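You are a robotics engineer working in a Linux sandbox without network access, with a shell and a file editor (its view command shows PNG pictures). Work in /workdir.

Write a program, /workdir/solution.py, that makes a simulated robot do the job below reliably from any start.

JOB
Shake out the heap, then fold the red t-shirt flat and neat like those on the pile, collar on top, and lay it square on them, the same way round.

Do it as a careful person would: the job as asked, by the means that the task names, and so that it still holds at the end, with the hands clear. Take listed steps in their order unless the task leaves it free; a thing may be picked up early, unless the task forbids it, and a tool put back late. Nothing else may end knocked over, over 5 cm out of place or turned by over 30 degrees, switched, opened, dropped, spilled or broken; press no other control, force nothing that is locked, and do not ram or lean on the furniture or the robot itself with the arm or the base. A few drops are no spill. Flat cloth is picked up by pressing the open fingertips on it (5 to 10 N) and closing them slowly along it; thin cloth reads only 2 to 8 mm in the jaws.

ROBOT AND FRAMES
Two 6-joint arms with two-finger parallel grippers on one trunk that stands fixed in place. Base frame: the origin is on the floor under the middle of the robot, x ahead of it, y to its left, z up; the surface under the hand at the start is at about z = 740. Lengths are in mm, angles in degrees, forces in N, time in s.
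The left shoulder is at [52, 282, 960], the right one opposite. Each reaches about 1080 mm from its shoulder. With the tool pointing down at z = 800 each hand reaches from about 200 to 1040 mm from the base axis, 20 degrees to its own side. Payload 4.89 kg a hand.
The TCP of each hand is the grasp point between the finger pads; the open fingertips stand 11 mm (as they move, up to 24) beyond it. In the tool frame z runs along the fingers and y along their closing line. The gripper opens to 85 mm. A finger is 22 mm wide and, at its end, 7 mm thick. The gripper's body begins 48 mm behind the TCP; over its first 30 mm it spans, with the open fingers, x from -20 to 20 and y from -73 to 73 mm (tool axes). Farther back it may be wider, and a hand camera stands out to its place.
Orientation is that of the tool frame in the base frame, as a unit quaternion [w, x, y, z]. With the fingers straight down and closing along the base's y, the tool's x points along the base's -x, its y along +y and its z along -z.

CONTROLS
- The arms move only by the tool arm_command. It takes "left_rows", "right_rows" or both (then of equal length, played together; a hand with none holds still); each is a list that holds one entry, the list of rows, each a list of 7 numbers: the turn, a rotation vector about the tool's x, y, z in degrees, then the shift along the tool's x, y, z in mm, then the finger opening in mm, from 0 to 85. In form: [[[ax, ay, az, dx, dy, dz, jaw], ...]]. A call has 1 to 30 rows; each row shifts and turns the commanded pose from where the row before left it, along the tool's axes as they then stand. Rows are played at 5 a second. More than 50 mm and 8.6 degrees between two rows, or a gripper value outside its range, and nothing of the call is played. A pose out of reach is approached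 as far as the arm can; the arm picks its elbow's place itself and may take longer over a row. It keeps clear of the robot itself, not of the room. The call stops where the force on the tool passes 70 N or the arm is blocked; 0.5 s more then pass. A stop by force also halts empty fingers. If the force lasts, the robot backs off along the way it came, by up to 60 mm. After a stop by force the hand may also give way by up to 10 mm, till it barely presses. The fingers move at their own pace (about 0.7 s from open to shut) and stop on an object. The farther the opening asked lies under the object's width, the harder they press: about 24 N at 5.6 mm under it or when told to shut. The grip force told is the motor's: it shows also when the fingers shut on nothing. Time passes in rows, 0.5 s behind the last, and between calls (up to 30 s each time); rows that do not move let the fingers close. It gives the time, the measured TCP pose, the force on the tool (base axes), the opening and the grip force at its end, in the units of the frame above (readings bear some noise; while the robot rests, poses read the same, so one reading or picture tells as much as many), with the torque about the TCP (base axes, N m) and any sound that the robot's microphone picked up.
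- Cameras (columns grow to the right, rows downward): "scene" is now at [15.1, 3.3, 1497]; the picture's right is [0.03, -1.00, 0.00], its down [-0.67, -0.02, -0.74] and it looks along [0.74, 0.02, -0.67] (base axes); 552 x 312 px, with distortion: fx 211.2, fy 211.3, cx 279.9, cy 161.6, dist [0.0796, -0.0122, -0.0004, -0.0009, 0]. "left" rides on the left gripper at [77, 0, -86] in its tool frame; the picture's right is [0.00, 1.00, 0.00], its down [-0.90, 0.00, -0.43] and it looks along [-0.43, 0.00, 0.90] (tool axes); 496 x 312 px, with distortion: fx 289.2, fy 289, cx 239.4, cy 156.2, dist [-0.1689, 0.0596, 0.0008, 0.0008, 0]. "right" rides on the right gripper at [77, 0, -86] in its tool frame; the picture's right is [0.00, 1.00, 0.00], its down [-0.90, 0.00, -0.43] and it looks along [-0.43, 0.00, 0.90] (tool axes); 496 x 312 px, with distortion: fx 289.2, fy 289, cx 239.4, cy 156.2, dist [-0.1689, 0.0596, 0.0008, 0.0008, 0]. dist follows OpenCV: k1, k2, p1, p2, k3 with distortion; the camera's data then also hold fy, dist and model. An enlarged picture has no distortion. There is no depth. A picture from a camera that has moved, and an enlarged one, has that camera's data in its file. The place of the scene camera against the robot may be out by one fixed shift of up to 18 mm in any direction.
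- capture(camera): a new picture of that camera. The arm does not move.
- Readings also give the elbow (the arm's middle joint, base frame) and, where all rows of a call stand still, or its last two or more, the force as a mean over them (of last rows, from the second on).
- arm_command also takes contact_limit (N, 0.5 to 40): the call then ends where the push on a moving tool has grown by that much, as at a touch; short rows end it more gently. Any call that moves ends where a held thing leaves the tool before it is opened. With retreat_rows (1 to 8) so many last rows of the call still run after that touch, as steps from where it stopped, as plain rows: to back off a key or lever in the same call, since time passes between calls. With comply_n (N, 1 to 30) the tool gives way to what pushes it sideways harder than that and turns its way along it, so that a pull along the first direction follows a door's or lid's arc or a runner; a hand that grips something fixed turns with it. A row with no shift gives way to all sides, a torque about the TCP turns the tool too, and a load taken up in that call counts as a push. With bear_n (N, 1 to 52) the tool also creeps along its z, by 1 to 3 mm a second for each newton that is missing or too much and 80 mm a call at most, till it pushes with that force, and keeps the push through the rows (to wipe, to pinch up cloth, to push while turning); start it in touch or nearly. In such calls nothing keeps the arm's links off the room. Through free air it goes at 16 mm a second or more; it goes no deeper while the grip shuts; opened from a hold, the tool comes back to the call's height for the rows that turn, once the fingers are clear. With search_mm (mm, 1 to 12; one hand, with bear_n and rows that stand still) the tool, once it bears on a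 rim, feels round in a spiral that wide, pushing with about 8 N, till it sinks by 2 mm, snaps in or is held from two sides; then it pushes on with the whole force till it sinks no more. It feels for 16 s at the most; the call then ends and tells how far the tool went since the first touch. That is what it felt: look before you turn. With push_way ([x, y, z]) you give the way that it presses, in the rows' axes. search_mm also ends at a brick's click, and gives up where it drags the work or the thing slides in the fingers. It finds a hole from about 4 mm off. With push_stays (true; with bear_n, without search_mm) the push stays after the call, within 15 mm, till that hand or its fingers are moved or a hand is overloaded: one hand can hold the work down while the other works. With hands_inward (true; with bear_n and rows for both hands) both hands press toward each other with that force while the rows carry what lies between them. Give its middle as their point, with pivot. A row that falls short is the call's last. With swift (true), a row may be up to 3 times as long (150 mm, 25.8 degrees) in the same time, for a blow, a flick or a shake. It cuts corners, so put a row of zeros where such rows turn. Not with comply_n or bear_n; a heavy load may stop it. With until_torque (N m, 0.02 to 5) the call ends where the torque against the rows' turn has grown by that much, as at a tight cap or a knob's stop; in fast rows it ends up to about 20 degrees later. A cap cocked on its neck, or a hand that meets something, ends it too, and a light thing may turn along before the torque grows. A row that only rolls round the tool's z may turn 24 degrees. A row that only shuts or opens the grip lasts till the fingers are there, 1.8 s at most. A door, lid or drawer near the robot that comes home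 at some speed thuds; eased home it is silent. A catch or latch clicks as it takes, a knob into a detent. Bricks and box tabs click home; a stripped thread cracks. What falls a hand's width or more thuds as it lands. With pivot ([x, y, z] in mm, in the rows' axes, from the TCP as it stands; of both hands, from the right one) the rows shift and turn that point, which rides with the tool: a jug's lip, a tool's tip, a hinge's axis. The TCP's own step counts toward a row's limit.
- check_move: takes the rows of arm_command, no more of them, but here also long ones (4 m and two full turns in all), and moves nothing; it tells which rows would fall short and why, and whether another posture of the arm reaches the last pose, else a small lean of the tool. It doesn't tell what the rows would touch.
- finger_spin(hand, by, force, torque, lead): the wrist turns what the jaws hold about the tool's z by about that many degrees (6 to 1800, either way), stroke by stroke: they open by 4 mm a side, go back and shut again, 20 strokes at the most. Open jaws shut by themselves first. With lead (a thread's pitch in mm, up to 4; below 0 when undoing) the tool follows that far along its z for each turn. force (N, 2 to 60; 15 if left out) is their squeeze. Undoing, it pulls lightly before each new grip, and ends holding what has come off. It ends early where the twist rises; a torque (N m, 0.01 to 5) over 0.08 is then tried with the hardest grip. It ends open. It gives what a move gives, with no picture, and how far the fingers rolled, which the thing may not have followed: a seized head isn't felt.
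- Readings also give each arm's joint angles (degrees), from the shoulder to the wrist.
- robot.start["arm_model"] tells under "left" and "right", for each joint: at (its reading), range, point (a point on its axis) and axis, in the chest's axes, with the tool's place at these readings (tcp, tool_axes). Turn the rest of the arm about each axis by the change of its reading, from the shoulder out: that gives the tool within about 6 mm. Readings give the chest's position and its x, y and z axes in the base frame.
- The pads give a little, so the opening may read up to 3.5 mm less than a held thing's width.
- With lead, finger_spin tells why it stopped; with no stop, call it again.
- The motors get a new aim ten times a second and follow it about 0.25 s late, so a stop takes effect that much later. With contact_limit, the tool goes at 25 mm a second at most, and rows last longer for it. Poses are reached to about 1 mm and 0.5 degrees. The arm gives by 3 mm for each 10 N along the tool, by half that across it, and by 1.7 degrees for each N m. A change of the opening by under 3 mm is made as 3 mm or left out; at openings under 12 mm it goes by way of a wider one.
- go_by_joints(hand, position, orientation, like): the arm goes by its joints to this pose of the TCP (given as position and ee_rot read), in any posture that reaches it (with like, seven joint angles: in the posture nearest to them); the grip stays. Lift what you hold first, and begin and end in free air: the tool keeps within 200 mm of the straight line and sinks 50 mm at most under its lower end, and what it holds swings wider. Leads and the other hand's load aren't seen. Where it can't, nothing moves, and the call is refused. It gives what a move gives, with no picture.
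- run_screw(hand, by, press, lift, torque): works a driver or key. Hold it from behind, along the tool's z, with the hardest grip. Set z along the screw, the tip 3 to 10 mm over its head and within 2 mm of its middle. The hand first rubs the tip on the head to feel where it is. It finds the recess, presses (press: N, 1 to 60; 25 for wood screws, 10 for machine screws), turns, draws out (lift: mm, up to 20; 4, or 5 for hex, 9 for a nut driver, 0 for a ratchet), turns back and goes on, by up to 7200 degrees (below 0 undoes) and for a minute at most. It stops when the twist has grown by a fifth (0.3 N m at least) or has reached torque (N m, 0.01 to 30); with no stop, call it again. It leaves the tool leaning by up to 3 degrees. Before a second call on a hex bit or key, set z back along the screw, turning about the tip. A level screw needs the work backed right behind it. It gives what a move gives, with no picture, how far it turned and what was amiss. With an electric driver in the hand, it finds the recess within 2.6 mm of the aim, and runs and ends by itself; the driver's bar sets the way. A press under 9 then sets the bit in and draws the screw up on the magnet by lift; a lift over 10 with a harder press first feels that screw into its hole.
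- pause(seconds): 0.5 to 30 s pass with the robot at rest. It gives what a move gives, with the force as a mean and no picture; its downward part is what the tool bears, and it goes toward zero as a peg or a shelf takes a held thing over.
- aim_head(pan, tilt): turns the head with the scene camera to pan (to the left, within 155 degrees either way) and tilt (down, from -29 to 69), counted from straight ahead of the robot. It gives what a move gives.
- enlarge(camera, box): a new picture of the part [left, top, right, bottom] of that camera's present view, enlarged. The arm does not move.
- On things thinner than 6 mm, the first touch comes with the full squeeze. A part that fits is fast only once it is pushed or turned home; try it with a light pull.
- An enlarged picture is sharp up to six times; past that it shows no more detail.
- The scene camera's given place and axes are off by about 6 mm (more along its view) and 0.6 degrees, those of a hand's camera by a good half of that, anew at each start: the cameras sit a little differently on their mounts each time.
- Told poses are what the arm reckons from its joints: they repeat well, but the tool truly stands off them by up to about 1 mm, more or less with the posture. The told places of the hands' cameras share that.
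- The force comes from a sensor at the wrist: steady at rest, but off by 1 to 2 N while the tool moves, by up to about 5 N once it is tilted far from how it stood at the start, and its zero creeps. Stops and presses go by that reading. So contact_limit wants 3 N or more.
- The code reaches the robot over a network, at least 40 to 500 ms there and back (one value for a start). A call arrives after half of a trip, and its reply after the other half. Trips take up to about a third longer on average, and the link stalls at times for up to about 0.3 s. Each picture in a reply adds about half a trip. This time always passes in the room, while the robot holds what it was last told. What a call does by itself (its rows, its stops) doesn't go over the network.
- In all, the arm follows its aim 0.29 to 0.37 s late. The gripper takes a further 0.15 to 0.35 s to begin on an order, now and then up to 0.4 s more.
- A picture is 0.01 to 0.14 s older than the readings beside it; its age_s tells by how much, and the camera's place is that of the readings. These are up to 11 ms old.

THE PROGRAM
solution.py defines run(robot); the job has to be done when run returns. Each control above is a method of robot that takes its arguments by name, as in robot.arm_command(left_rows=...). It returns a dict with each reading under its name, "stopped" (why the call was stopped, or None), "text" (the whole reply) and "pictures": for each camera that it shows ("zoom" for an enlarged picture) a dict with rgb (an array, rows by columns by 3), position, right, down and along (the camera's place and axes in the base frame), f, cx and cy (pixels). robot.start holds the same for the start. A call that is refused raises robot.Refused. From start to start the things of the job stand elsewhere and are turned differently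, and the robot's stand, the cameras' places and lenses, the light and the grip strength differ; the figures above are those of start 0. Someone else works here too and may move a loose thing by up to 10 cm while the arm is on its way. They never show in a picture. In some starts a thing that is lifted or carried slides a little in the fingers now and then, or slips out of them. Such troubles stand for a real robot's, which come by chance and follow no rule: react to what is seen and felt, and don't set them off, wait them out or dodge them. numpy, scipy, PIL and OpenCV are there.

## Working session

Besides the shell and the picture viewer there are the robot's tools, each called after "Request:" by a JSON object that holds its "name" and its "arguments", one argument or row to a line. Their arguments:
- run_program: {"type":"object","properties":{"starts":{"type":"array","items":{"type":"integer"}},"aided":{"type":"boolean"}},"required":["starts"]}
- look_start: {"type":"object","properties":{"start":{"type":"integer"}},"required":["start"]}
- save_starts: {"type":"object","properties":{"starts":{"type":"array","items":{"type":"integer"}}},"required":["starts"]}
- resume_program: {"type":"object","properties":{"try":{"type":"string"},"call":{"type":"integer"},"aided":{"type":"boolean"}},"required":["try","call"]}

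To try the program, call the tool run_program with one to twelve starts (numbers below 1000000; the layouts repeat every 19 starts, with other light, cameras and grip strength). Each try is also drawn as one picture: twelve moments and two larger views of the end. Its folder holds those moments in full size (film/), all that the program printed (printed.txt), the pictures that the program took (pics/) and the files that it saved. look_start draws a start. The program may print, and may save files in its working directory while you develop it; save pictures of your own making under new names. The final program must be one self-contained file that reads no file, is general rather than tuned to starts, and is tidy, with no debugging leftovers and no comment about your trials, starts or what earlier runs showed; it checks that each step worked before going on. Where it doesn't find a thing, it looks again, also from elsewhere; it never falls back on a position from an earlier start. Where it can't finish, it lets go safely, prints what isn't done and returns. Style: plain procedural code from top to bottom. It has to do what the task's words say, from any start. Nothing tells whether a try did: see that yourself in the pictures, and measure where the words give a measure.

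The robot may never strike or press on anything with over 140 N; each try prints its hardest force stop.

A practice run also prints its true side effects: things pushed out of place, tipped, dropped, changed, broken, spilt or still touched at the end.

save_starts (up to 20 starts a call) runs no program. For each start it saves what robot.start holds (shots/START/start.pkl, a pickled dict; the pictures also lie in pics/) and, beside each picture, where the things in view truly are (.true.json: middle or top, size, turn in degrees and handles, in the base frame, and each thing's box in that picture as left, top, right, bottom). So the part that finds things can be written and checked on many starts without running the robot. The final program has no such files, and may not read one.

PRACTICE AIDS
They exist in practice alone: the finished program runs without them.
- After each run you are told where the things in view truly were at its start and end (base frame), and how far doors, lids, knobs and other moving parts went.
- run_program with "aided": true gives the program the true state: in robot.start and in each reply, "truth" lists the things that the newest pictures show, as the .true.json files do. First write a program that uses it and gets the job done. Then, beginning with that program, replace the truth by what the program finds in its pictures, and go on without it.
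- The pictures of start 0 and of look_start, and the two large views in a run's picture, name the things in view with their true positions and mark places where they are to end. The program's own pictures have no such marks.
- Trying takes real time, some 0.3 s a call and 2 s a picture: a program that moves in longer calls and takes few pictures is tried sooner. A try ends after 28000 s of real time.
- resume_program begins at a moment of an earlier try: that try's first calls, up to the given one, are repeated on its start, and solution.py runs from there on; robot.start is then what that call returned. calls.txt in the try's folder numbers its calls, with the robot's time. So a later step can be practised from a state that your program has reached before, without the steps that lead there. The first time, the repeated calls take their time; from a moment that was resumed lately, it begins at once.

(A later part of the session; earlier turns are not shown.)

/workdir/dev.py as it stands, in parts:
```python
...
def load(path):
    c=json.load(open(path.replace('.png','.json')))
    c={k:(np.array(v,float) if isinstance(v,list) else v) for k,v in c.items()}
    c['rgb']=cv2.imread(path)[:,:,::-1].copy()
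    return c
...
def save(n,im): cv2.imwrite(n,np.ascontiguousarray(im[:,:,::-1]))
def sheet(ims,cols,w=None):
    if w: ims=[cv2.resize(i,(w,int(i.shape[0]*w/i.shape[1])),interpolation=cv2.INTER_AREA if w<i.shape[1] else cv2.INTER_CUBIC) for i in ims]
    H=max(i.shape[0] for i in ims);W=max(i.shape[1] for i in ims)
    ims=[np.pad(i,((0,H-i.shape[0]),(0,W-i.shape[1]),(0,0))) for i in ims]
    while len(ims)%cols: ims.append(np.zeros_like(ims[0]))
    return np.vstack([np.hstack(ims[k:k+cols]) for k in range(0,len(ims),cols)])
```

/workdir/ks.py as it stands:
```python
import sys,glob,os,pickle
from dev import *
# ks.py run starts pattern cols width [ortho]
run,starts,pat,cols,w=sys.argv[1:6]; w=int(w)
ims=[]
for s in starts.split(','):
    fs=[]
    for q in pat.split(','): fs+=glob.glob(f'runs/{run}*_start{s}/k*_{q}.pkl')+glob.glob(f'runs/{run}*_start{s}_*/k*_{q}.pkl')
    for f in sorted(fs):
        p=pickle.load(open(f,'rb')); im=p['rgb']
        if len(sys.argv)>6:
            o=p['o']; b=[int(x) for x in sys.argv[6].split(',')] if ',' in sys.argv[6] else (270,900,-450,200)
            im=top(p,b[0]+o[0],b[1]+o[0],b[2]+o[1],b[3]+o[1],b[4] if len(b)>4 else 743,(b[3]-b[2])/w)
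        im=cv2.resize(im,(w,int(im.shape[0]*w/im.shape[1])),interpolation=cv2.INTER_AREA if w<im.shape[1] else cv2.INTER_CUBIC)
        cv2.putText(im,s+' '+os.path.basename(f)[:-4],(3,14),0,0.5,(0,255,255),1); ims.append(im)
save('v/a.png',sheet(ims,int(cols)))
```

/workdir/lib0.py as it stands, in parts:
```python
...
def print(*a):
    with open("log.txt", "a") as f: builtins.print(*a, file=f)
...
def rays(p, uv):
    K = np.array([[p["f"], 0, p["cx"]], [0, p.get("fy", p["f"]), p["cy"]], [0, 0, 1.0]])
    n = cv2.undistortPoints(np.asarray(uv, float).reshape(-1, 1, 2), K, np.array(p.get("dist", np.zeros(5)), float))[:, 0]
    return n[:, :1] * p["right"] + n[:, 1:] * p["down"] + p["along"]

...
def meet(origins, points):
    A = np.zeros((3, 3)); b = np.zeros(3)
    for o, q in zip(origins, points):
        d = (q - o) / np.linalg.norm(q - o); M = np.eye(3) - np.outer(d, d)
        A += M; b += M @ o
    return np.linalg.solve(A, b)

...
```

View /workdir/v/a.png

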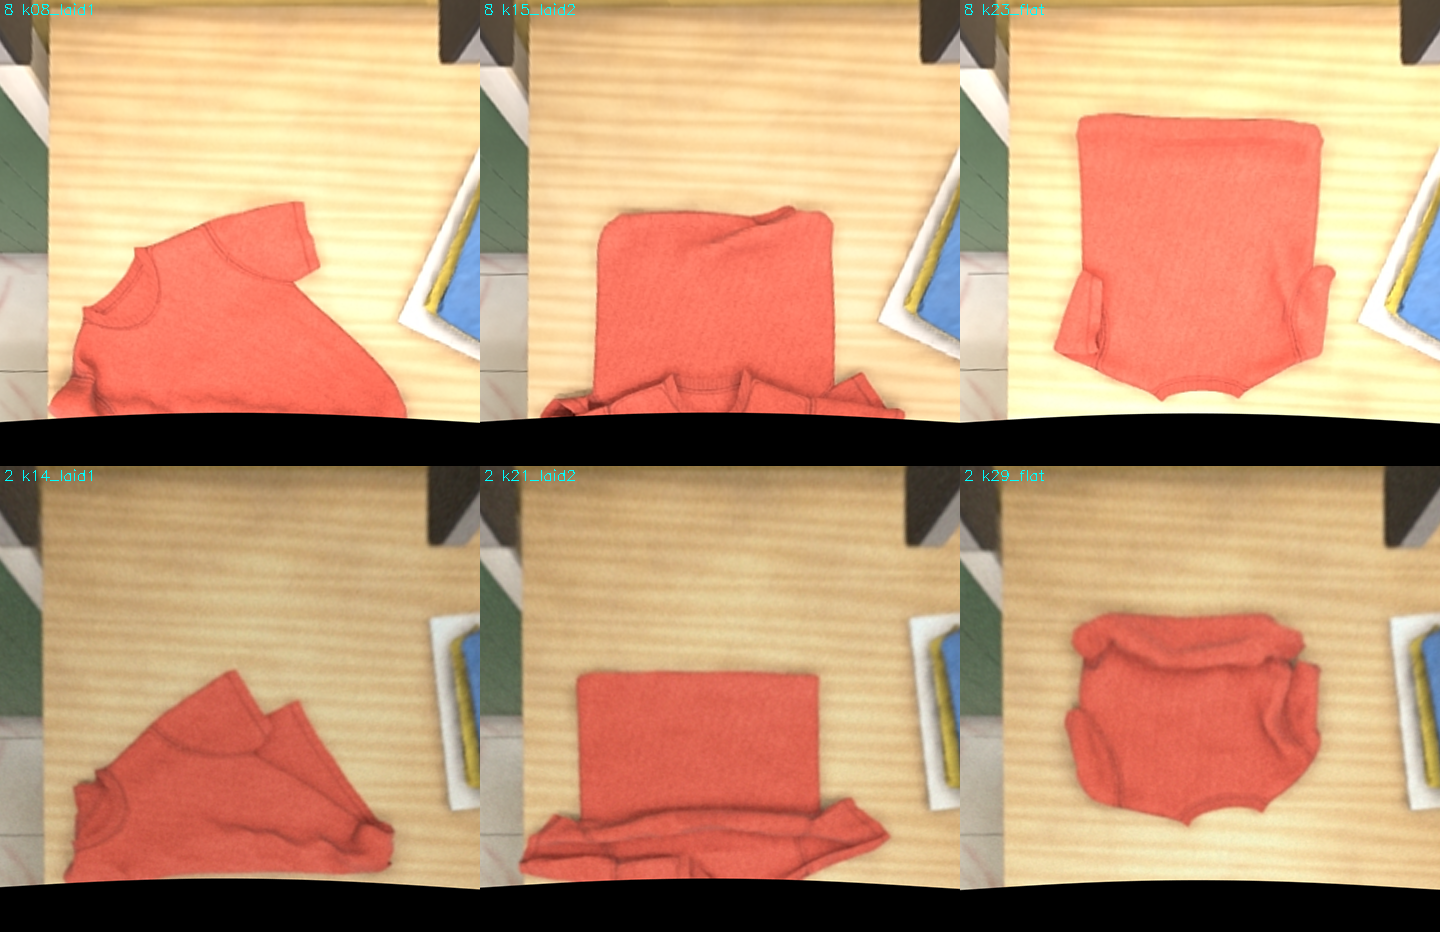

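```bash
cd /workdir; python ks.py 007 0 room 2 740; python - <<'E'
from dev import *
ims=[load(f'shots/{s}/pics/000_scene.png')['rgb'] for s in (0,1,5,6,9,16)]
save('v/b.png',sheet(ims,3))
import pickle
for s in range(19):
    st=pickle.load(open(f'shots/{s}/start.pkl','rb'))
    print(s,st['left_position'],st['right_position'],st['left_ee_rot'],st['right_ee_rot'],st.get('head pan, tilt'))
E
```

```text
0 [674.8, 249.4, 1050.8] [527.5, -188.3, 1090.1] [0.0, 0.0, 1.0, 0.0] [-0.001, 0.0, 1.0, 0.0] [1.9, 42.2]
1 [549.1, 112.2, 1082.9] [533.3, -367.8, 1094.0] [0.0, 0.0, 1.0, 0.0] [0.0, 0.0, 1.0, 0.0] [-11.4, 42.7]
2 [599.0, 313.6, 1011.9] [464.2, -97.7, 1054.4] [0.0, 0.0, 1.0, 0.0] [0.0, 0.0, 1.0, 0.0] [2.1, 43.9]
3 [531.3, 178.3, 1010.7] [466.4, -310.5, 1087.0] [-0.001, -0.001, 1.0, 0.0] [-0.001, -0.001, 1.0, 0.0] [-8.2, 42.3]
4 [648.8, 243.0, 1016.7] [492.5, -267.7, 1084.2] [-0.001, 0.0, 1.0, -0.001] [-0.001, 0.0, 1.0, 0.0] [-11.3, 41.8]
5 [560.1, 25.3, 1076.6] [436.1, -351.1, 1105.4] [0.0, -0.001, 1.0, 0.0] [0.0, 0.0, 1.0, 0.001] [-13.9, 44.6]
6 [559.9, 22.4, 1076.2] [537.3, -414.8, 1083.6] [0.0, 0.001, 1.0, 0.0] [0.0, -0.001, 1.0, 0.0] [-37.2, 50.6]
7 [618.6, 234.5, 1056.2] [446.7, -159.3, 1049.0] [0.0, 0.0, 1.0, 0.0] [0.001, -0.001, 1.0, 0.0] [-11.7, 46.2]
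8 [531.2, 178.0, 1062.0] [497.7, -257.8, 1109.0] [0.0, 0.0, 1.0, 0.0] [0.0, -0.001, 1.0, 0.0] [-14.3, 43.9]
9 [569.0, 390.8, 1010.9] [381.9, -68.9, 1086.6] [0.0, 0.0, 1.0, 0.0] [0.0, 0.0, 1.0, 0.0] [-1.9, 47.1]
10 [551.1, 102.5, 1093.8] [438.9, -349.2, 1095.6] [0.001, 0.0, 1.0, 0.0] [0.001, 0.0, 1.0, 0.0] [-12.4, 45.8]
11 [552.7, 93.5, 1110.5] [444.7, -341.4, 1087.7] [0.001, 0.0, 1.0, 0.0] [0.0, -0.002, 1.0, 0.0] [-18.0, 42.7]
12 [642.9, 316.6, 1058.2] [489.1, -273.8, 1017.5] [0.0, 0.0, 1.0, 0.0] [0.0, 0.0, 1.0, 0.0] [4.3, 48.8]
13 [609.9, 184.4, 1083.0] [440.5, -176.3, 1105.3] [0.0, 0.0, 1.0, 0.001] [0.001, 0.0, 1.0, 0.0] [-3.0, 44.4]
14 [596.0, 153.2, 1019.5] [491.7, -268.7, 1060.1] [-0.002, 0.001, 1.0, 0.001] [0.0, 0.0, 1.0, 0.0] [-5.2, 41.5]
15 [644.0, 284.9, 1040.2] [505.1, -242.7, 1089.7] [0.0, 0.001, 1.0, 0.0] [0.0, 0.0, 1.0, 0.0] [3.7, 43.4]
16 [617.6, 416.0, 1043.9] [540.6, -147.8, 1076.1] [0.002, 0.003, 1.0, 0.001] [0.0, -0.001, 1.0, 0.0] [8.2, 40.8]
17 [543.9, 134.7, 1064.2] [520.3, -209.3, 1057.9] [0.0, 0.0, 1.0, 0.0] [0.001, 0.0, 1.0, -0.001] [-4.5, 43.7]
18 [595.6, 301.4, 1105.1] [638.0, -281.9, 1002.6] [0.0, 0.0, 1.0, 0.0] [0.0, 0.0, 1.0, 0.0] [-4.1, 42.4]
```

View /workdir/v/a.png

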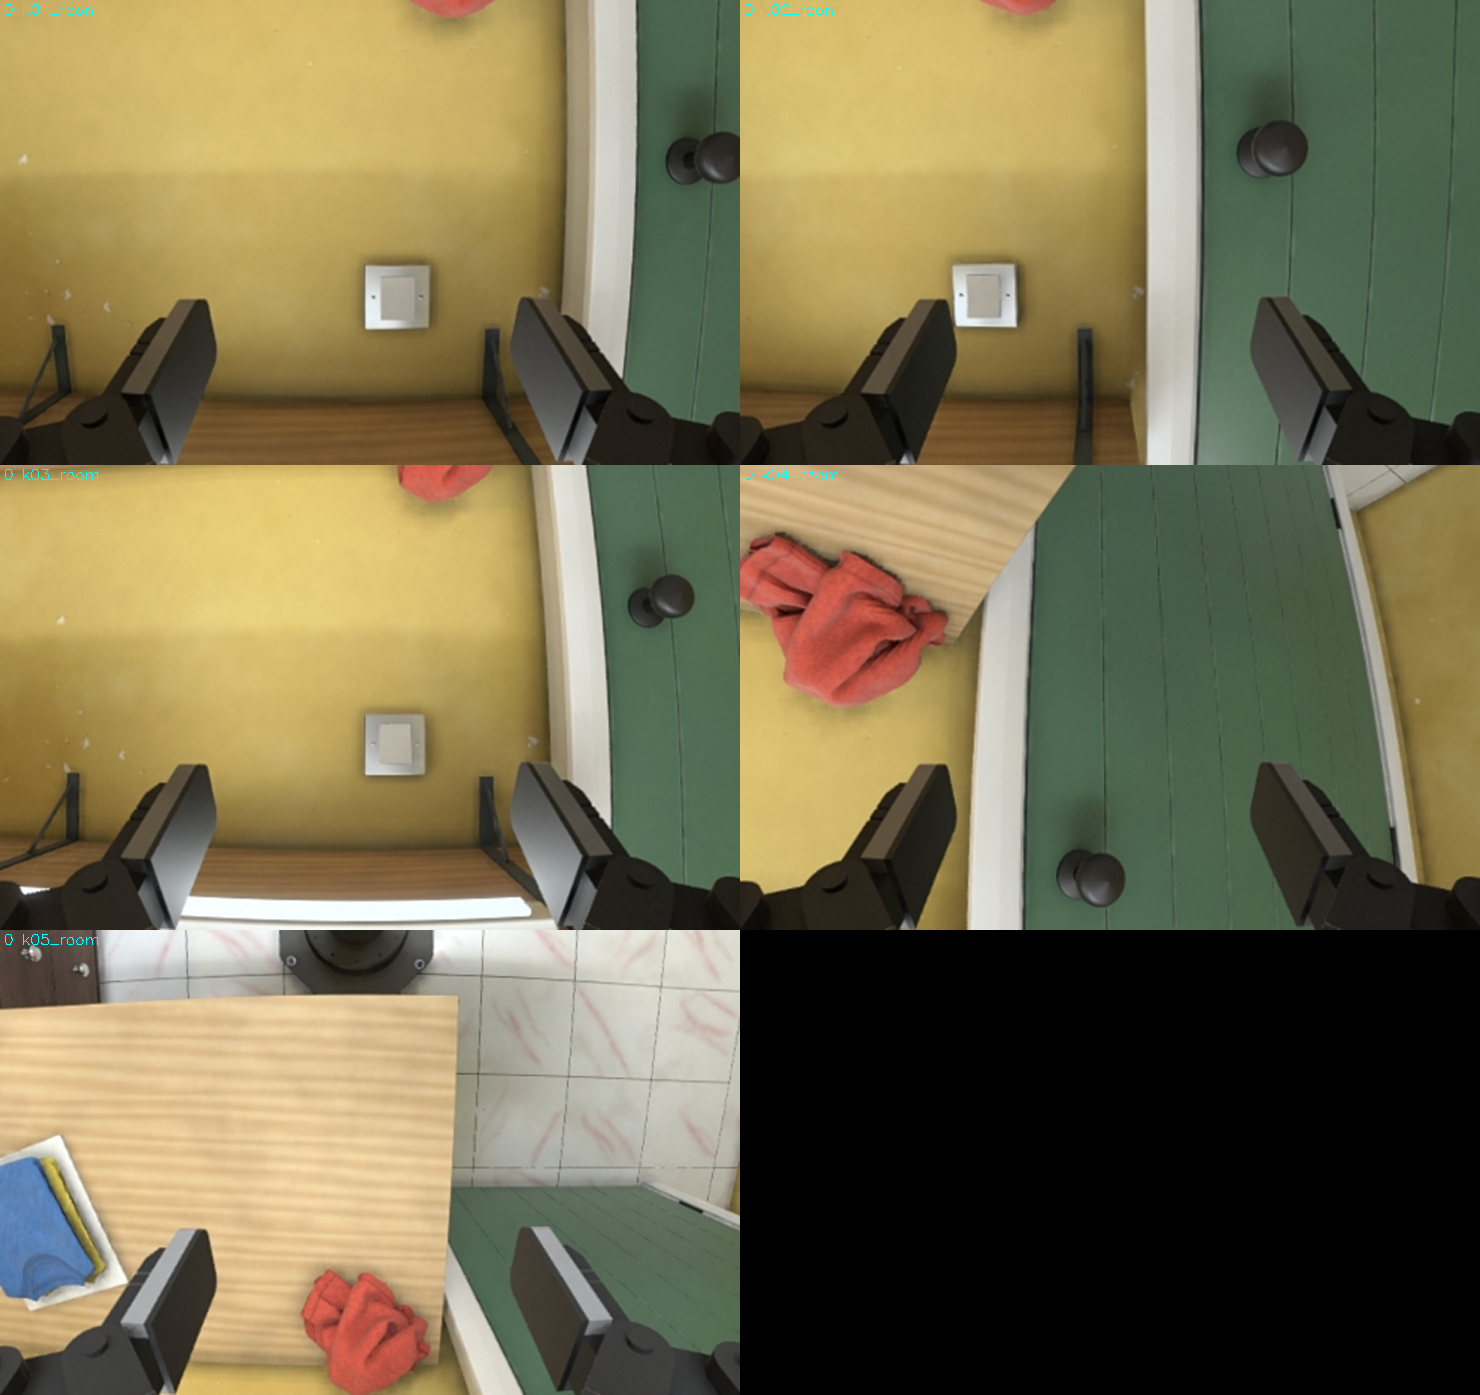

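View /workdir/v/b.png

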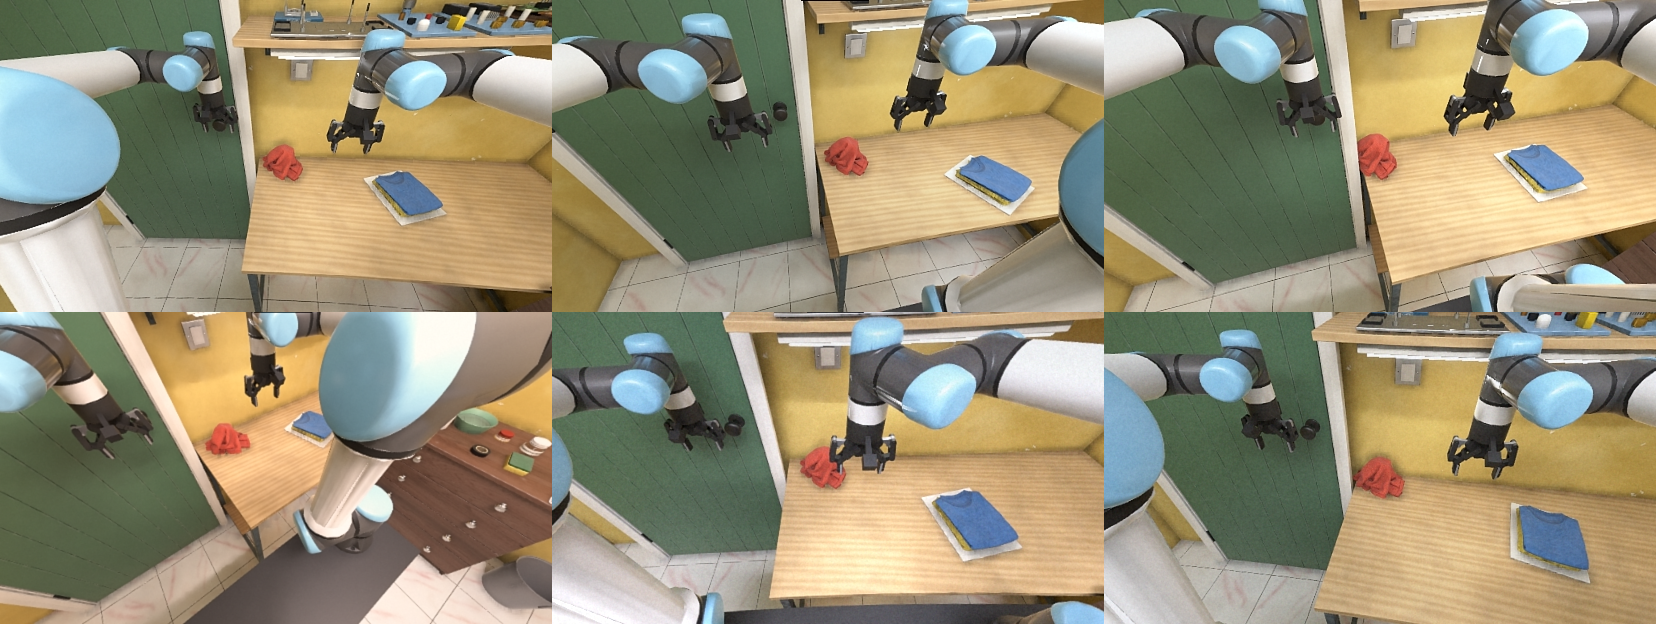

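```bash
cd /workdir; python - <<'E'
import pickle,numpy as np,builtins
from dev import *
from lib0 import rays,meet
P=builtins.print
st=pickle.load(open('shots/0/start.pkl','rb'))
for h in ('left','right'):
    m=st['arm_model'][h]
    P(h,[ (j['at'],j['range']) for j in (m['joints'] if isinstance(m,dict) and 'joints' in m else m)] if True else m)
K=[pickle.load(open(f'runs/007_start0/k0{i}_room.pkl','rb')) for i in range(1,6)]
H=load('shots/0/pics/000_scene.png')
def tri(*a):
    return meet([p['position'] for p,uv in a],[p['position']+rays(p,[uv])[0] for p,uv in a]).round()
s=496/740
P('lamp end',tri((K[2],(528*s,(908-465)*s)),(H,(266,57))))
P('bracket foot',tri((K[0],(492*s,330*s)),(K[1],((1085-740)*s,330*s)),(K[2],(486*s,(778-465)*s))))
P('bracket2 foot',tri((K[0],(58*s,327*s)),(K[2],(73*s,(774-465)*s))))
P('knob',tri((K[0],(718*s,157*s)),(K[1],((1279-740)*s,148*s)),(K[3],((1100-740)*s,(879-465)*s))))
P('frame edge',tri((K[0],(596*s,175*s)),(K[1],((1147-740)*s,160*s))))
P([ (t['name'],t.get('centre'),t.get('size')) for t in json.load(open('shots/0/pics/000_scene.true.json'))] if isinstance(json.load(open('shots/0/pics/000_scene.true.json')),list) else json.load(open('shots/0/pics/000_scene.true.json')))
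E
cat runs/006_start8/log.txt | cut -c1-220; cat runs/006_start8/calls.txt | cut -c1-110 | head -70
```

```text
shut t=8.2 real=38 ('l', [446.5, 178.7, 1100.2], [0.5, -0.5, 1.8], 85.0) ('r', [775.7, -128.5, 815.8], [0.1, -1.3, 0.0], 7.3)
     T [[802, -51, 742], [789, -124, 741], [676, -149, 741], [874, -99, 741], [739, -204, 746]] 0.2 836.0
hang t=12.6 real=103 ('l', [446.5, 178.7, 1100.2], [0.7, -0.7, 1.2], 85.0) ('r', [471.5, -88.7, 1450.5], [2.7, -2.8, 1.3], 6.6)
     T [[462, -52, 1287], [487, -54, 1342], [492, -84, 1268], [433, -27, 1223], [571, -18, 1299]] 0.11 1484.0
tip [ 440.  -91. 1254.] [ 440.  -91. 1254.]
tip [ 473.  -48. 1219.] [ 440.  -28. 1224.]
tip [ 436.  -30. 1224.] [ 438.  -28. 1224.]
seen t=15.9 real=140 ('l', [383.0, 77.8, 1248.7], [0.6, -0.7, 1.5], 85.0) ('r', [471.7, -88.5, 1450.2], [2.8, -2.8, 1.9], 6.6)
     T [[461, -53, 1287], [486, -54, 1341], [490, -85, 1267], [431, -25, 1223], [570, -18, 1298]] 0.12 1483.0
took t=20.4 real=190 ('l', [439.8, -32.1, 1237.4], [0.6, -0.9, 1.7], 2.8) ('r', [471.7, -88.6, 1450.1], [2.9, -1.4, 1.7], 6.6)
     T [[463, -58, 1287], [488, -57, 1341], [492, -88, 1268], [448, -48, 1222], [573, -15, 1299]] 0.1 1482.0
hang2 t=25.2 real=243 ('l', [469.8, 90.6, 1450.0], [0.9, -0.9, 1.0], 2.8) ('r', [447.8, -180.1, 1050.5], [2.8, -1.0, 3.5], 85.0)
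     T [[466, 133, 1153], [511, 51, 992], [434, 121, 1048], [478, 74, 1434], [473, 45, 1297]] 0.13 1479.0
tip [527.  81. 993.] [527.  81. 993.]
tip [529.  79. 999.] [525.  75. 997.]
tip [532.  71. 998.] [528.  74. 997.]
seen t=28.4 real=278 ('l', [469.7, 90.5, 1450.0], [0.7, -0.7, 0.8], 2.8) ('r', [469.2, -30.9, 1020.8], [2.1, -2.0, 2.1], 85.0)
     T [[468, 136, 1153], [515, 59, 991], [443, 127, 1048], [478, 74, 1434], [472, 47, 1297]] 0.13 1479.0
took t=31.8 real=306 ('l', [469.7, 90.5, 1450.0], [0.5, -1.1, 1.0], 2.8) ('r', [528.7, 77.4, 1011.1], [3.1, -2.3, 2.1], 2.4)
     T [[462, 139, 1154], [537, 93, 995], [440, 126, 1048], [478, 74, 1434], [472, 46, 1297]] 0.12 1479.0
D 443.0415556130147
spread t=34.2 real=331 ('l', [470.0, 65.9, 1150.2], [1.3, -0.9, 1.2], 2.8) ('r', [469.9, -366.5, 1149.3], [3.3, -1.7, 2.1], 2.4)
     T [[448, -208, 976], [478, -351, 1132], [514, -217, 859], [478, 50, 1134], [481, 10, 991]] 0.19 1180.0
shaken t=36.4 real=350 ('l', [470.1, 67.0, 1150.3], [0.7, -1.8, 1.4], 2.8) ('r', [469.7, -366.9, 1150.2], [2.6, -1.8, 1.8], 2.4)
     T [[449, -208, 975], [478, -352, 1133], [507, -219, 858], [478, 51, 1134], [484, 10, 988]] 0.19 1180.0
held {'left': 3, 'right': 1}
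laid t=42.0 real=399 ('l', [346.2, 6.4, 799.9], [0.6, -1.1, 0.7], 2.8) ('r', [345.4, -426.8, 799.5], [1.6, -0.8, 1.1], 2.4)
     T [[482, -284, 742], [346, -423, 776], [627, -289, 741], [347, 1, 776], [519, -53, 742]] 0.6 827.0
laid1 t=47.5 real=422 ('l', [380.6, 150.0, 1050.1], [0.5, -0.8, 0.1], 85.0) ('r', [458.8, -210.4, 1230.4], [0.6, -0.3, 0.0], 85.0)
     T [[482, -285, 742], [322, -429, 742], [627, -289, 741], [347, 29, 749], [520, -53, 742]] 0.66 802.0
pressed t=53.8 real=445 ('l', [360.1, 11.3, 766.6], [1.0, -0.5, 1.5], 50.0) ('r', [611.1, -275.3, 763.0], [0.1, -0.3, 3.5], 50.4)
     T [[482, -285, 742], [322, -429, 742], [627, -289, 741], [346, 28, 742], [520, -53, 742]] 0.66 774.0
pinched t=62.7 real=561 ('l', [360.2, 11.0, 767.3], [-0.3, -0.4, 7.3], 7.3) ('r', [610.8, -275.7, 766.2], [-0.5, -0.2, 7.8], 3.5)
     T [[483, -284, 742], [327, -430, 742], [629, -290, 749], [357, 29, 744], [523, -57, 742]] 0.63 777.0
sleeves t=66.2 real=605 ('l', [470.0, 10.0, 1147.9], [0.6, -3.4, 1.6], 3.8) ('r', [470.7, -428.9, 1148.1], [3.3, 1.9, 1.8], 3.5)
     T [[515, -74, 845], [492, -354, 836], [475, -425, 1119], [479, -4, 1120], [514, -177, 1131]] 0.16 1172.0
shaken t=68.4 real=625 ('l', [470.7, 12.3, 1149.2], [0.4, -4.3, 1.9], 3.8) ('r', [470.3, -432.4, 1149.2], [2.5, 2.8, 2.7], 3.5)
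     T [[490, -69, 842], [482, -355, 837], [475, -428, 1121], [480, -2, 1121], [512, -178, 1132]] 0.16 1173.0
laid t=73.9 real=685 ('l', [343.6, 13.0, 800.7], [1.1, -4.4, 0.9], 3.8) ('r', [344.5, -434.6, 800.5], [1.8, 3.4, 1.5], 3.5)
     T [[586, -70, 743], [598, -339, 742], [344, -449, 774], [347, 18, 768], [379, -177, 757]] 0.63 811.0
laid2 t=79.4 real=709 ('l', [380.2, 149.1, 1050.3], [1.0, -0.6, 0.7], 85.0) ('r', [459.2, -208.9, 1228.9], [0.5, 0.6, -1.0], 85.0)
     T [[582, -69, 745], [599, -339, 742], [355, -451, 753], [333, 19, 759], [393, -203, 746]] 0.7 778.0
hem 270.5346558206545 -176.39724377789562
pressed t=85.0 real=726 ('l', [552.8, -88.5, 765.7], [0.9, -0.7, 3.0], 50.4) ('r', [566.5, -323.1, 764.4], [0.6, -0.5, 3.7], 50.4)
     T [[579, -67, 741], [599, -339, 741], [355, -451, 753], [333, 19, 759], [393, -203, 746]] 0.7 779.0
pinched t=95.4 real=821 ('l', [553.2, -88.6, 768.3], [1.9, -1.1, 6.9], 3.5) ('r', [566.6, -323.0, 767.2], [-0.1, -0.9, 6.6], 7.7)
     T [[556, -69, 741], [581, -340, 741], [375, -456, 753], [333, 10, 759], [407, -207, 746]] 0.64 778.0
hem t=98.8 real=855 ('l', [440.5, -74.4, 1226.3], [1.2, -1.6, 0.5], 3.5) ('r', [443.4, -346.1, 1227.3], [1.9, 0.4, 1.4], 7.3)
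     T [[458, -74, 1167], [450, -340, 1171], [478, -317, 933], [408, -85, 925], [443, -217, 882]] 0.12 1235.0
shaken t=102.2 real=880 ('l', [439.6, -71.8, 1230.1], [0.3, -2.0, 1.2], 3.5) ('r', [439.7, -348.9, 1230.0], [1.7, 0.5, 1.7], 7.3)
     T [[459, -72, 1171], [447, -345, 1172], [477, -338, 933], [412, -90, 928], [448, -215, 886]] 0.11 1237.0
L 344.0
laid t=109.0 real=926 ('l', [710.0, -72.4, 775.4], [0.5, -2.3, 2.0], 3.5) ('r', [707.3, -346.6, 774.0], [1.4, 0.8, 2.4], 7.3)
     T [[717, -65, 741], [684, -354, 741], [485, -323, 741], [427, -75, 753], [378, -218, 742]] 0.73 780.0
flat t=115.7 real=947 ('l', [380.4, 148.7, 1050.9], [1.1, -0.7, 0.3], 85.0) ('r', [461.5, -209.1, 1229.5], [0.9, -0.2, -0.6], 85.0)
     T [[725, -64, 746], [683, -354, 742], [485, -323, 741], [427, -75, 753], [378, -218, 742]] 0.76 774.0
1 3.7 s arm_command
2 8.2 s arm_command
3 12.6 s arm_command
4 12.7 s capture
5 14.5 s arm_command
6 14.6 s capture
7 15.9 s arm_command
8 16.0 s capture
9 20.4 s arm_command
10 25.2 s arm_command
11 25.3 s capture
12 27.1 s arm_command
13 27.2 s capture
14 28.4 s arm_command
15 28.5 s capture
16 31.8 s arm_command
17 34.2 s arm_command
18 36.4 s arm_command
19 37.5 s aim_head
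20 37.6 s enlarge
21 42.0 s arm_command
22 44.8 s arm_command
23 47.5 s arm_command
24 47.6 s capture
25 47.7 s capture
26 52.5 s arm_command
27 53.8 s arm_command
28 53.9 s capture
29 54.0 s capture
30 62.7 s arm_command
31 62.7 s capture
32 62.8 s capture
33 66.2 s arm_command
34 68.4 s arm_command
35 69.6 s aim_head
36 69.7 s enlarge
37 73.9 s arm_command
38 76.6 s arm_command
39 79.4 s arm_command
40 79.5 s capture
41 79.8 s capture
42 83.6 s arm_command
43 85.0 s arm_command
44 85.1 s capture
45 85.2 s capture
46 95.4 s arm_command
47 95.5 s capture
48 95.6 s capture
49 98.8 s arm_command
50 99.9 s aim_head
51 100.0 s enlarge
52 102.2 s arm_command
53 103.2 s aim_head
54 103.3 s enlarge
55 109.0 s arm_command
56 112.5 s arm_command
57 115.7 s arm_command
58 115.8 s capture
59 115.9 s capture
60 116.0 s enlargeTraceback (most recent call last):
  File "<stdin>", line 8, in <module>
TypeError: string indices must be integers, not 'str'
```

```bash
cd /workdir; python - <<'E'
import pickle,numpy as np,builtins
from dev import *
from lib0 import rays,meet
P=builtins.print
st=pickle.load(open('shots/0/start.pkl','rb'))
P(st['arm_model']['right'])
K=[pickle.load(open(f'runs/007_start0/k0{i}_room.pkl','rb')) for i in range(1,6)]
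H=load('shots/0/pics/000_scene.png')
def tri(*a):
    return meet([p['position'] for p,uv in a],[p['position']+rays(p,[uv])[0] for p,uv in a]).round()
s=496/740
P('lamp end',tri((K[2],(528*s,(908-465)*s)),(H,(266,57))))
P('bracket foot',tri((K[0],(492*s,330*s)),(K[1],((1085-740)*s,330*s)),(K[2],(486*s,(778-465)*s))))
P('bracket2 foot',tri((K[0],(58*s,327*s)),(K[2],(73*s,(774-465)*s))))
P('knob',tri((K[0],(718*s,157*s)),(K[1],((1279-740)*s,148*s)),(K[3],((1100-740)*s,(879-465)*s))))
P(open('shots/0/pics/000_scene.true.json').read()[:3000].replace('\n','').replace('  ',''))
E
```

```text
{'at': [11.48, 2.2, 0.0, 95.47, 97.53, 89.96, 11.45], 'range': [[-170.0, 170.0], [-95.0, 112.0], [0.0, 0.0], [2.0, 164.0], [-66.0, 273.0], [-170.0, 170.0], [-175.0, 175.0]], 'point': [[60.0, -420.0, 0.0], [32.5, -284.8, 0.0], [32.5, -284.8, 0.0], [74.6, -409.9, 424.7], [455.3, -332.6, 372.3], [430.1, -208.1, 372.3], [527.8, -188.2, 272.1]], 'axis': [[0.0, 0.0, 1.0], [-0.199, 0.98, 0.0], [0.0, 0.0, 0.0], [-0.199, 0.98, 0.0], [0.199, -0.98, 0.0], [-0.98, -0.199, 0.0025], [-0.0026, 0.0001, -1.0]], 'slides': [False, False, False, False, False, False, False], 'tcp': [527.4, -188.2, 130.0], 'tool_axes': [[-1.0, -0.0006, 0.0026], [-0.0006, 1.0, 0.0001], [-0.0026, 0.0001, -1.0]]}
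lamp end [ 636.   52. 1320.]
bracket foot [ 896.   82. 1242.]
bracket2 foot [ 894. -528. 1245.]
knob [ 743.  271. 1017.]
{"time_s": 0.0, "things": [{"name": "red t-shirt", "centre": [818.0, 15.0, 772.0], "corners": [[706.0, -44.0, 749.0], [784.0, -88.0, 742.0], [899.0, 3.0, 743.0], [855.0, 122.0, 744.0]], "top_z": 851.0, "own_corners": [[806.0, 93.0, 741.0], [821.0, 22.0, 741.0], [725.0, -44.0, 741.0], [885.0, 75.0, 741.0]], "lies_open": 0.2, "neck": [804.0, -71.0, 745.0], "box": [262, 144, 303, 182]}, {"name": "door", "centre": [814.0, 599.0, 999.0], "handles": [[744.0, 272.0, 1020.0]], "moves": "turns", "axis": [0.0, 0.0, -1.0], "pivot": [790.0, 992.0, 1000.0], "now": 0.0, "shut_open": [0.0, 100.0], "box": [-27, -13, 250, 247]}, {"name": "light switch rocker", "centre": [884.0, -50.0, 1193.0], "handles": [[884.0, -50.0, 1173.0]], "moves": "turns", "axis": [0.0, -1.0, 0.0], "pivot": [885.0, -50.0, 1193.0], "now": 7.0, "shut_open": [-7.0, 7.0], "box": [295, 62, 308, 78]}]}
```

```bash
cd /workdir; python - <<'E'
import pickle,glob,numpy as np,cv2,json
for f in sorted(glob.glob('runs/006_*/k*_laid1.pkl')+glob.glob('runs/006_*/k*_press.pkl'))[:34]:
    p=pickle.load(open(f,'rb')); c=cv2.GaussianBlur(p['rgb'].astype(np.float32),(0,0),0.8)+6
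    rg=np.log(c[...,0]/c[...,1]); gb=np.log(c[...,1]/c[...,2])
    red=(rg>0.55)&(c[...,0]>80); wood=(rg<0.5)&(gb>0.15)&(c[...,0]>140)
    if red.sum()>100 and wood.sum()>100: print(f[5:],p['rgb'].shape,'red',np.percentile(rg[red],[5,50,95]).round(2),np.median(gb[red]).round(2),'wood',np.percentile(rg[wood],[5,50,95]).round(2),np.median(gb[wood]).round(2))
O={0:(0,0),1:(50,-250),2:(-50,50),3:(0,-150),4:(0,-150),5:(-50,-250),10:(-50,-250),6:(0,-300),7:(-50,-50),12:(-50,-50),13:(-50,-50),8:(0,-100),14:(0,-100),17:(0,-100),9:(-100,50),11:(50,-250),15:(0,0),16:(0,100),18:(0,0)}
p=pickle.load(open(glob.glob('runs/006_start8/k*_flat_zoom.pkl')[0],'rb')); print(p['rgb'].shape,[ (t['name'],t) for t in p['truth'] if 'red' not in t['name']])
print(pickle.load(open('shots/0/start.pkl','rb'))['text'][-1500:])
E
```

```text
006_start1/k17_laid1.pkl (312, 496, 3) red [0.67 0.75 0.84] 0.19 wood [0.09 0.17 0.22] 0.31
006_start1/k19_press.pkl (312, 496, 3) red [0.62 0.84 0.92] 0.3 wood [0.07 0.14 0.19] 0.28
006_start1/k24_press.pkl (312, 496, 3) red [0.58 0.72 0.9 ] 0.18 wood [0.14 0.18 0.2 ] 0.33
006_start1/k25_press.pkl (312, 496, 3) red [0.66 0.81 0.89] 0.2 wood [0.06 0.17 0.21] 0.3
006_start11/k14_laid1.pkl (312, 496, 3) red [0.56 0.66 0.85] 0.18 wood [-0.    0.05  0.22] 0.28
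006_start11/k16_press.pkl (312, 496, 3) red [0.62 0.84 0.94] 0.23 wood [0.04 0.16 0.24] 0.3
006_start11/k17_press.pkl (312, 496, 3) red [0.67 0.86 0.94] 0.22 wood [0.1  0.13 0.24] 0.18
006_start11/k23_press.pkl (312, 496, 3) red [0.65 0.82 0.89] 0.2 wood [0.19 0.22 0.24] 0.33
006_start11/k24_press.pkl (312, 496, 3) red [0.59 0.76 0.9 ] 0.2 wood [0.06 0.18 0.24] 0.3
006_start12/k08_laid1.pkl (312, 496, 3) red [0.68 0.78 0.87] 0.19 wood [0.05 0.13 0.22] 0.32
006_start12/k10_press.pkl (312, 496, 3) red [0.64 0.84 0.92] 0.21 wood [0.19 0.23 0.26] 0.36
006_start12/k11_press.pkl (312, 496, 3) red [0.63 0.79 0.94] 0.13 wood [0.15 0.17 0.2 ] 0.23
006_start12/k17_press.pkl (312, 496, 3) red [0.68 0.78 0.9 ] 0.14 wood [0.18 0.21 0.24] 0.33
006_start12/k18_press.pkl (312, 496, 3) red [0.64 0.79 0.92] 0.19 wood [0.18 0.23 0.26] 0.37
006_start16/k08_laid1.pkl (312, 496, 3) red [0.77 0.83 0.89] 0.22 wood [0.14 0.19 0.24] 0.34
006_start16/k10_press.pkl (312, 496, 3) red [0.65 0.82 0.9 ] 0.21 wood [0.18 0.21 0.23] 0.36
006_start16/k11_press.pkl (312, 496, 3) red [0.67 0.86 0.95] 0.22 wood [0.12 0.23 0.25] 0.35
006_start2/k14_laid1.pkl (312, 496, 3) red [0.71 0.78 0.82] 0.19 wood [0.11 0.16 0.21] 0.33
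006_start2/k16_press.pkl (312, 496, 3) red [0.66 0.79 0.87] 0.2 wood [0.18 0.2  0.22] 0.37
006_start2/k17_press.pkl (312, 496, 3) red [0.68 0.83 0.92] 0.24 wood [0.2  0.23 0.27] 0.38
006_start2/k23_press.pkl (312, 496, 3) red [0.72 0.82 0.93] 0.22 wood [0.2  0.22 0.25] 0.38
006_start2/k24_press.pkl (312, 496, 3) red [0.68 0.82 0.98] 0.21 wood [0.17 0.2  0.21] 0.34
006_start5/k07_press.pkl (312, 496, 3) red [0.67 0.83 0.91] 0.32 wood [0.02 0.1  0.25] 0.25
006_start5/k12_press.pkl (312, 496, 3) red [0.68 0.86 0.94] 0.39 wood [0.07 0.13 0.16] 0.3
006_start5/k13_press.pkl (312, 496, 3) red [0.72 0.88 0.95] 0.37 wood [0.06 0.11 0.18] 0.21
006_start6/k14_laid1.pkl (312, 496, 3) red [0.68 0.8  0.88] 0.19 wood [0.06 0.13 0.23] 0.28
006_start6/k16_press.pkl (312, 496, 3) red [0.57 0.83 0.92] 0.21 wood [0.11 0.22 0.25] 0.32
006_start6/k17_press.pkl (312, 496, 3) red [0.65 0.82 0.92] 0.19 wood [0.11 0.21 0.25] 0.32
006_start6/k23_press.pkl (312, 496, 3) red [0.63 0.78 0.85] 0.18 wood [0.02 0.16 0.22] 0.31
006_start6/k24_press.pkl (312, 496, 3) red [0.57 0.79 0.94] 0.2 wood [0.02 0.2  0.27] 0.33
006_start8/k08_laid1.pkl (312, 496, 3) red [0.62 0.71 0.83] 0.19 wood [0.03 0.1  0.21] 0.31
006_start8/k10_press.pkl (312, 496, 3) red [0.65 0.8  0.89] 0.2 wood [0.09 0.21 0.24] 0.35
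006_start8/k11_press.pkl (312, 496, 3) red [0.62 0.79 0.9 ] 0.18 wood [0.11 0.17 0.21] 0.27
(312, 496, 3) [('light switch rocker', {'name': 'light switch rocker', 'centre': [884.0, -150.0, 1193.0], 'handles': [[884.0, -150.0, 1173.0]], 'moves': 'turns', 'axis': [0.0, -1.0, 0.0], 'pivot': [885.0, -150.0, 1193.0], 'now': 7.0, 'shut_open': [-7.0, 7.0]})]
time_s: 0.0
left_position: [674.8, 249.4, 1050.8]
left_ee_rot: [0.0, 0.0, 1.0, 0.0]
left_force: [0.0, 0.0, 0.0]
left_moment: [0.0, 0.0, 0.0]
left_finger_gap: 85.1
left_finger_force: 0.1
left_joint angles: [3.4, 18.9, 0.0, 81.2, 100.2, 90.0, 3.4]
left_elbow: [196.9, 405.1, 1362.0]
right_position: [527.5, -188.3, 1090.1]
right_ee_rot: [-0.001, 0.0, 1.0, 0.0]
right_force: [0.0, 0.0, 0.0]
right_moment: [0.0, 0.0, 0.0]
right_finger_gap: 85.1
right_finger_force: 0.1
right_joint angles: [11.5, 2.2, 0.0, 95.5, 97.5, 90.0, 11.4]
right_elbow: [74.9, -410.0, 1384.8]
chest position: [-0.1, 0.1, 960.0]
chest axes: [[1.0, 0.0, 0.0], [0.0, 1.0, 0.0], [0.0, 0.0, 1.0]]
head pan, tilt: [1.9, 42.2]
```

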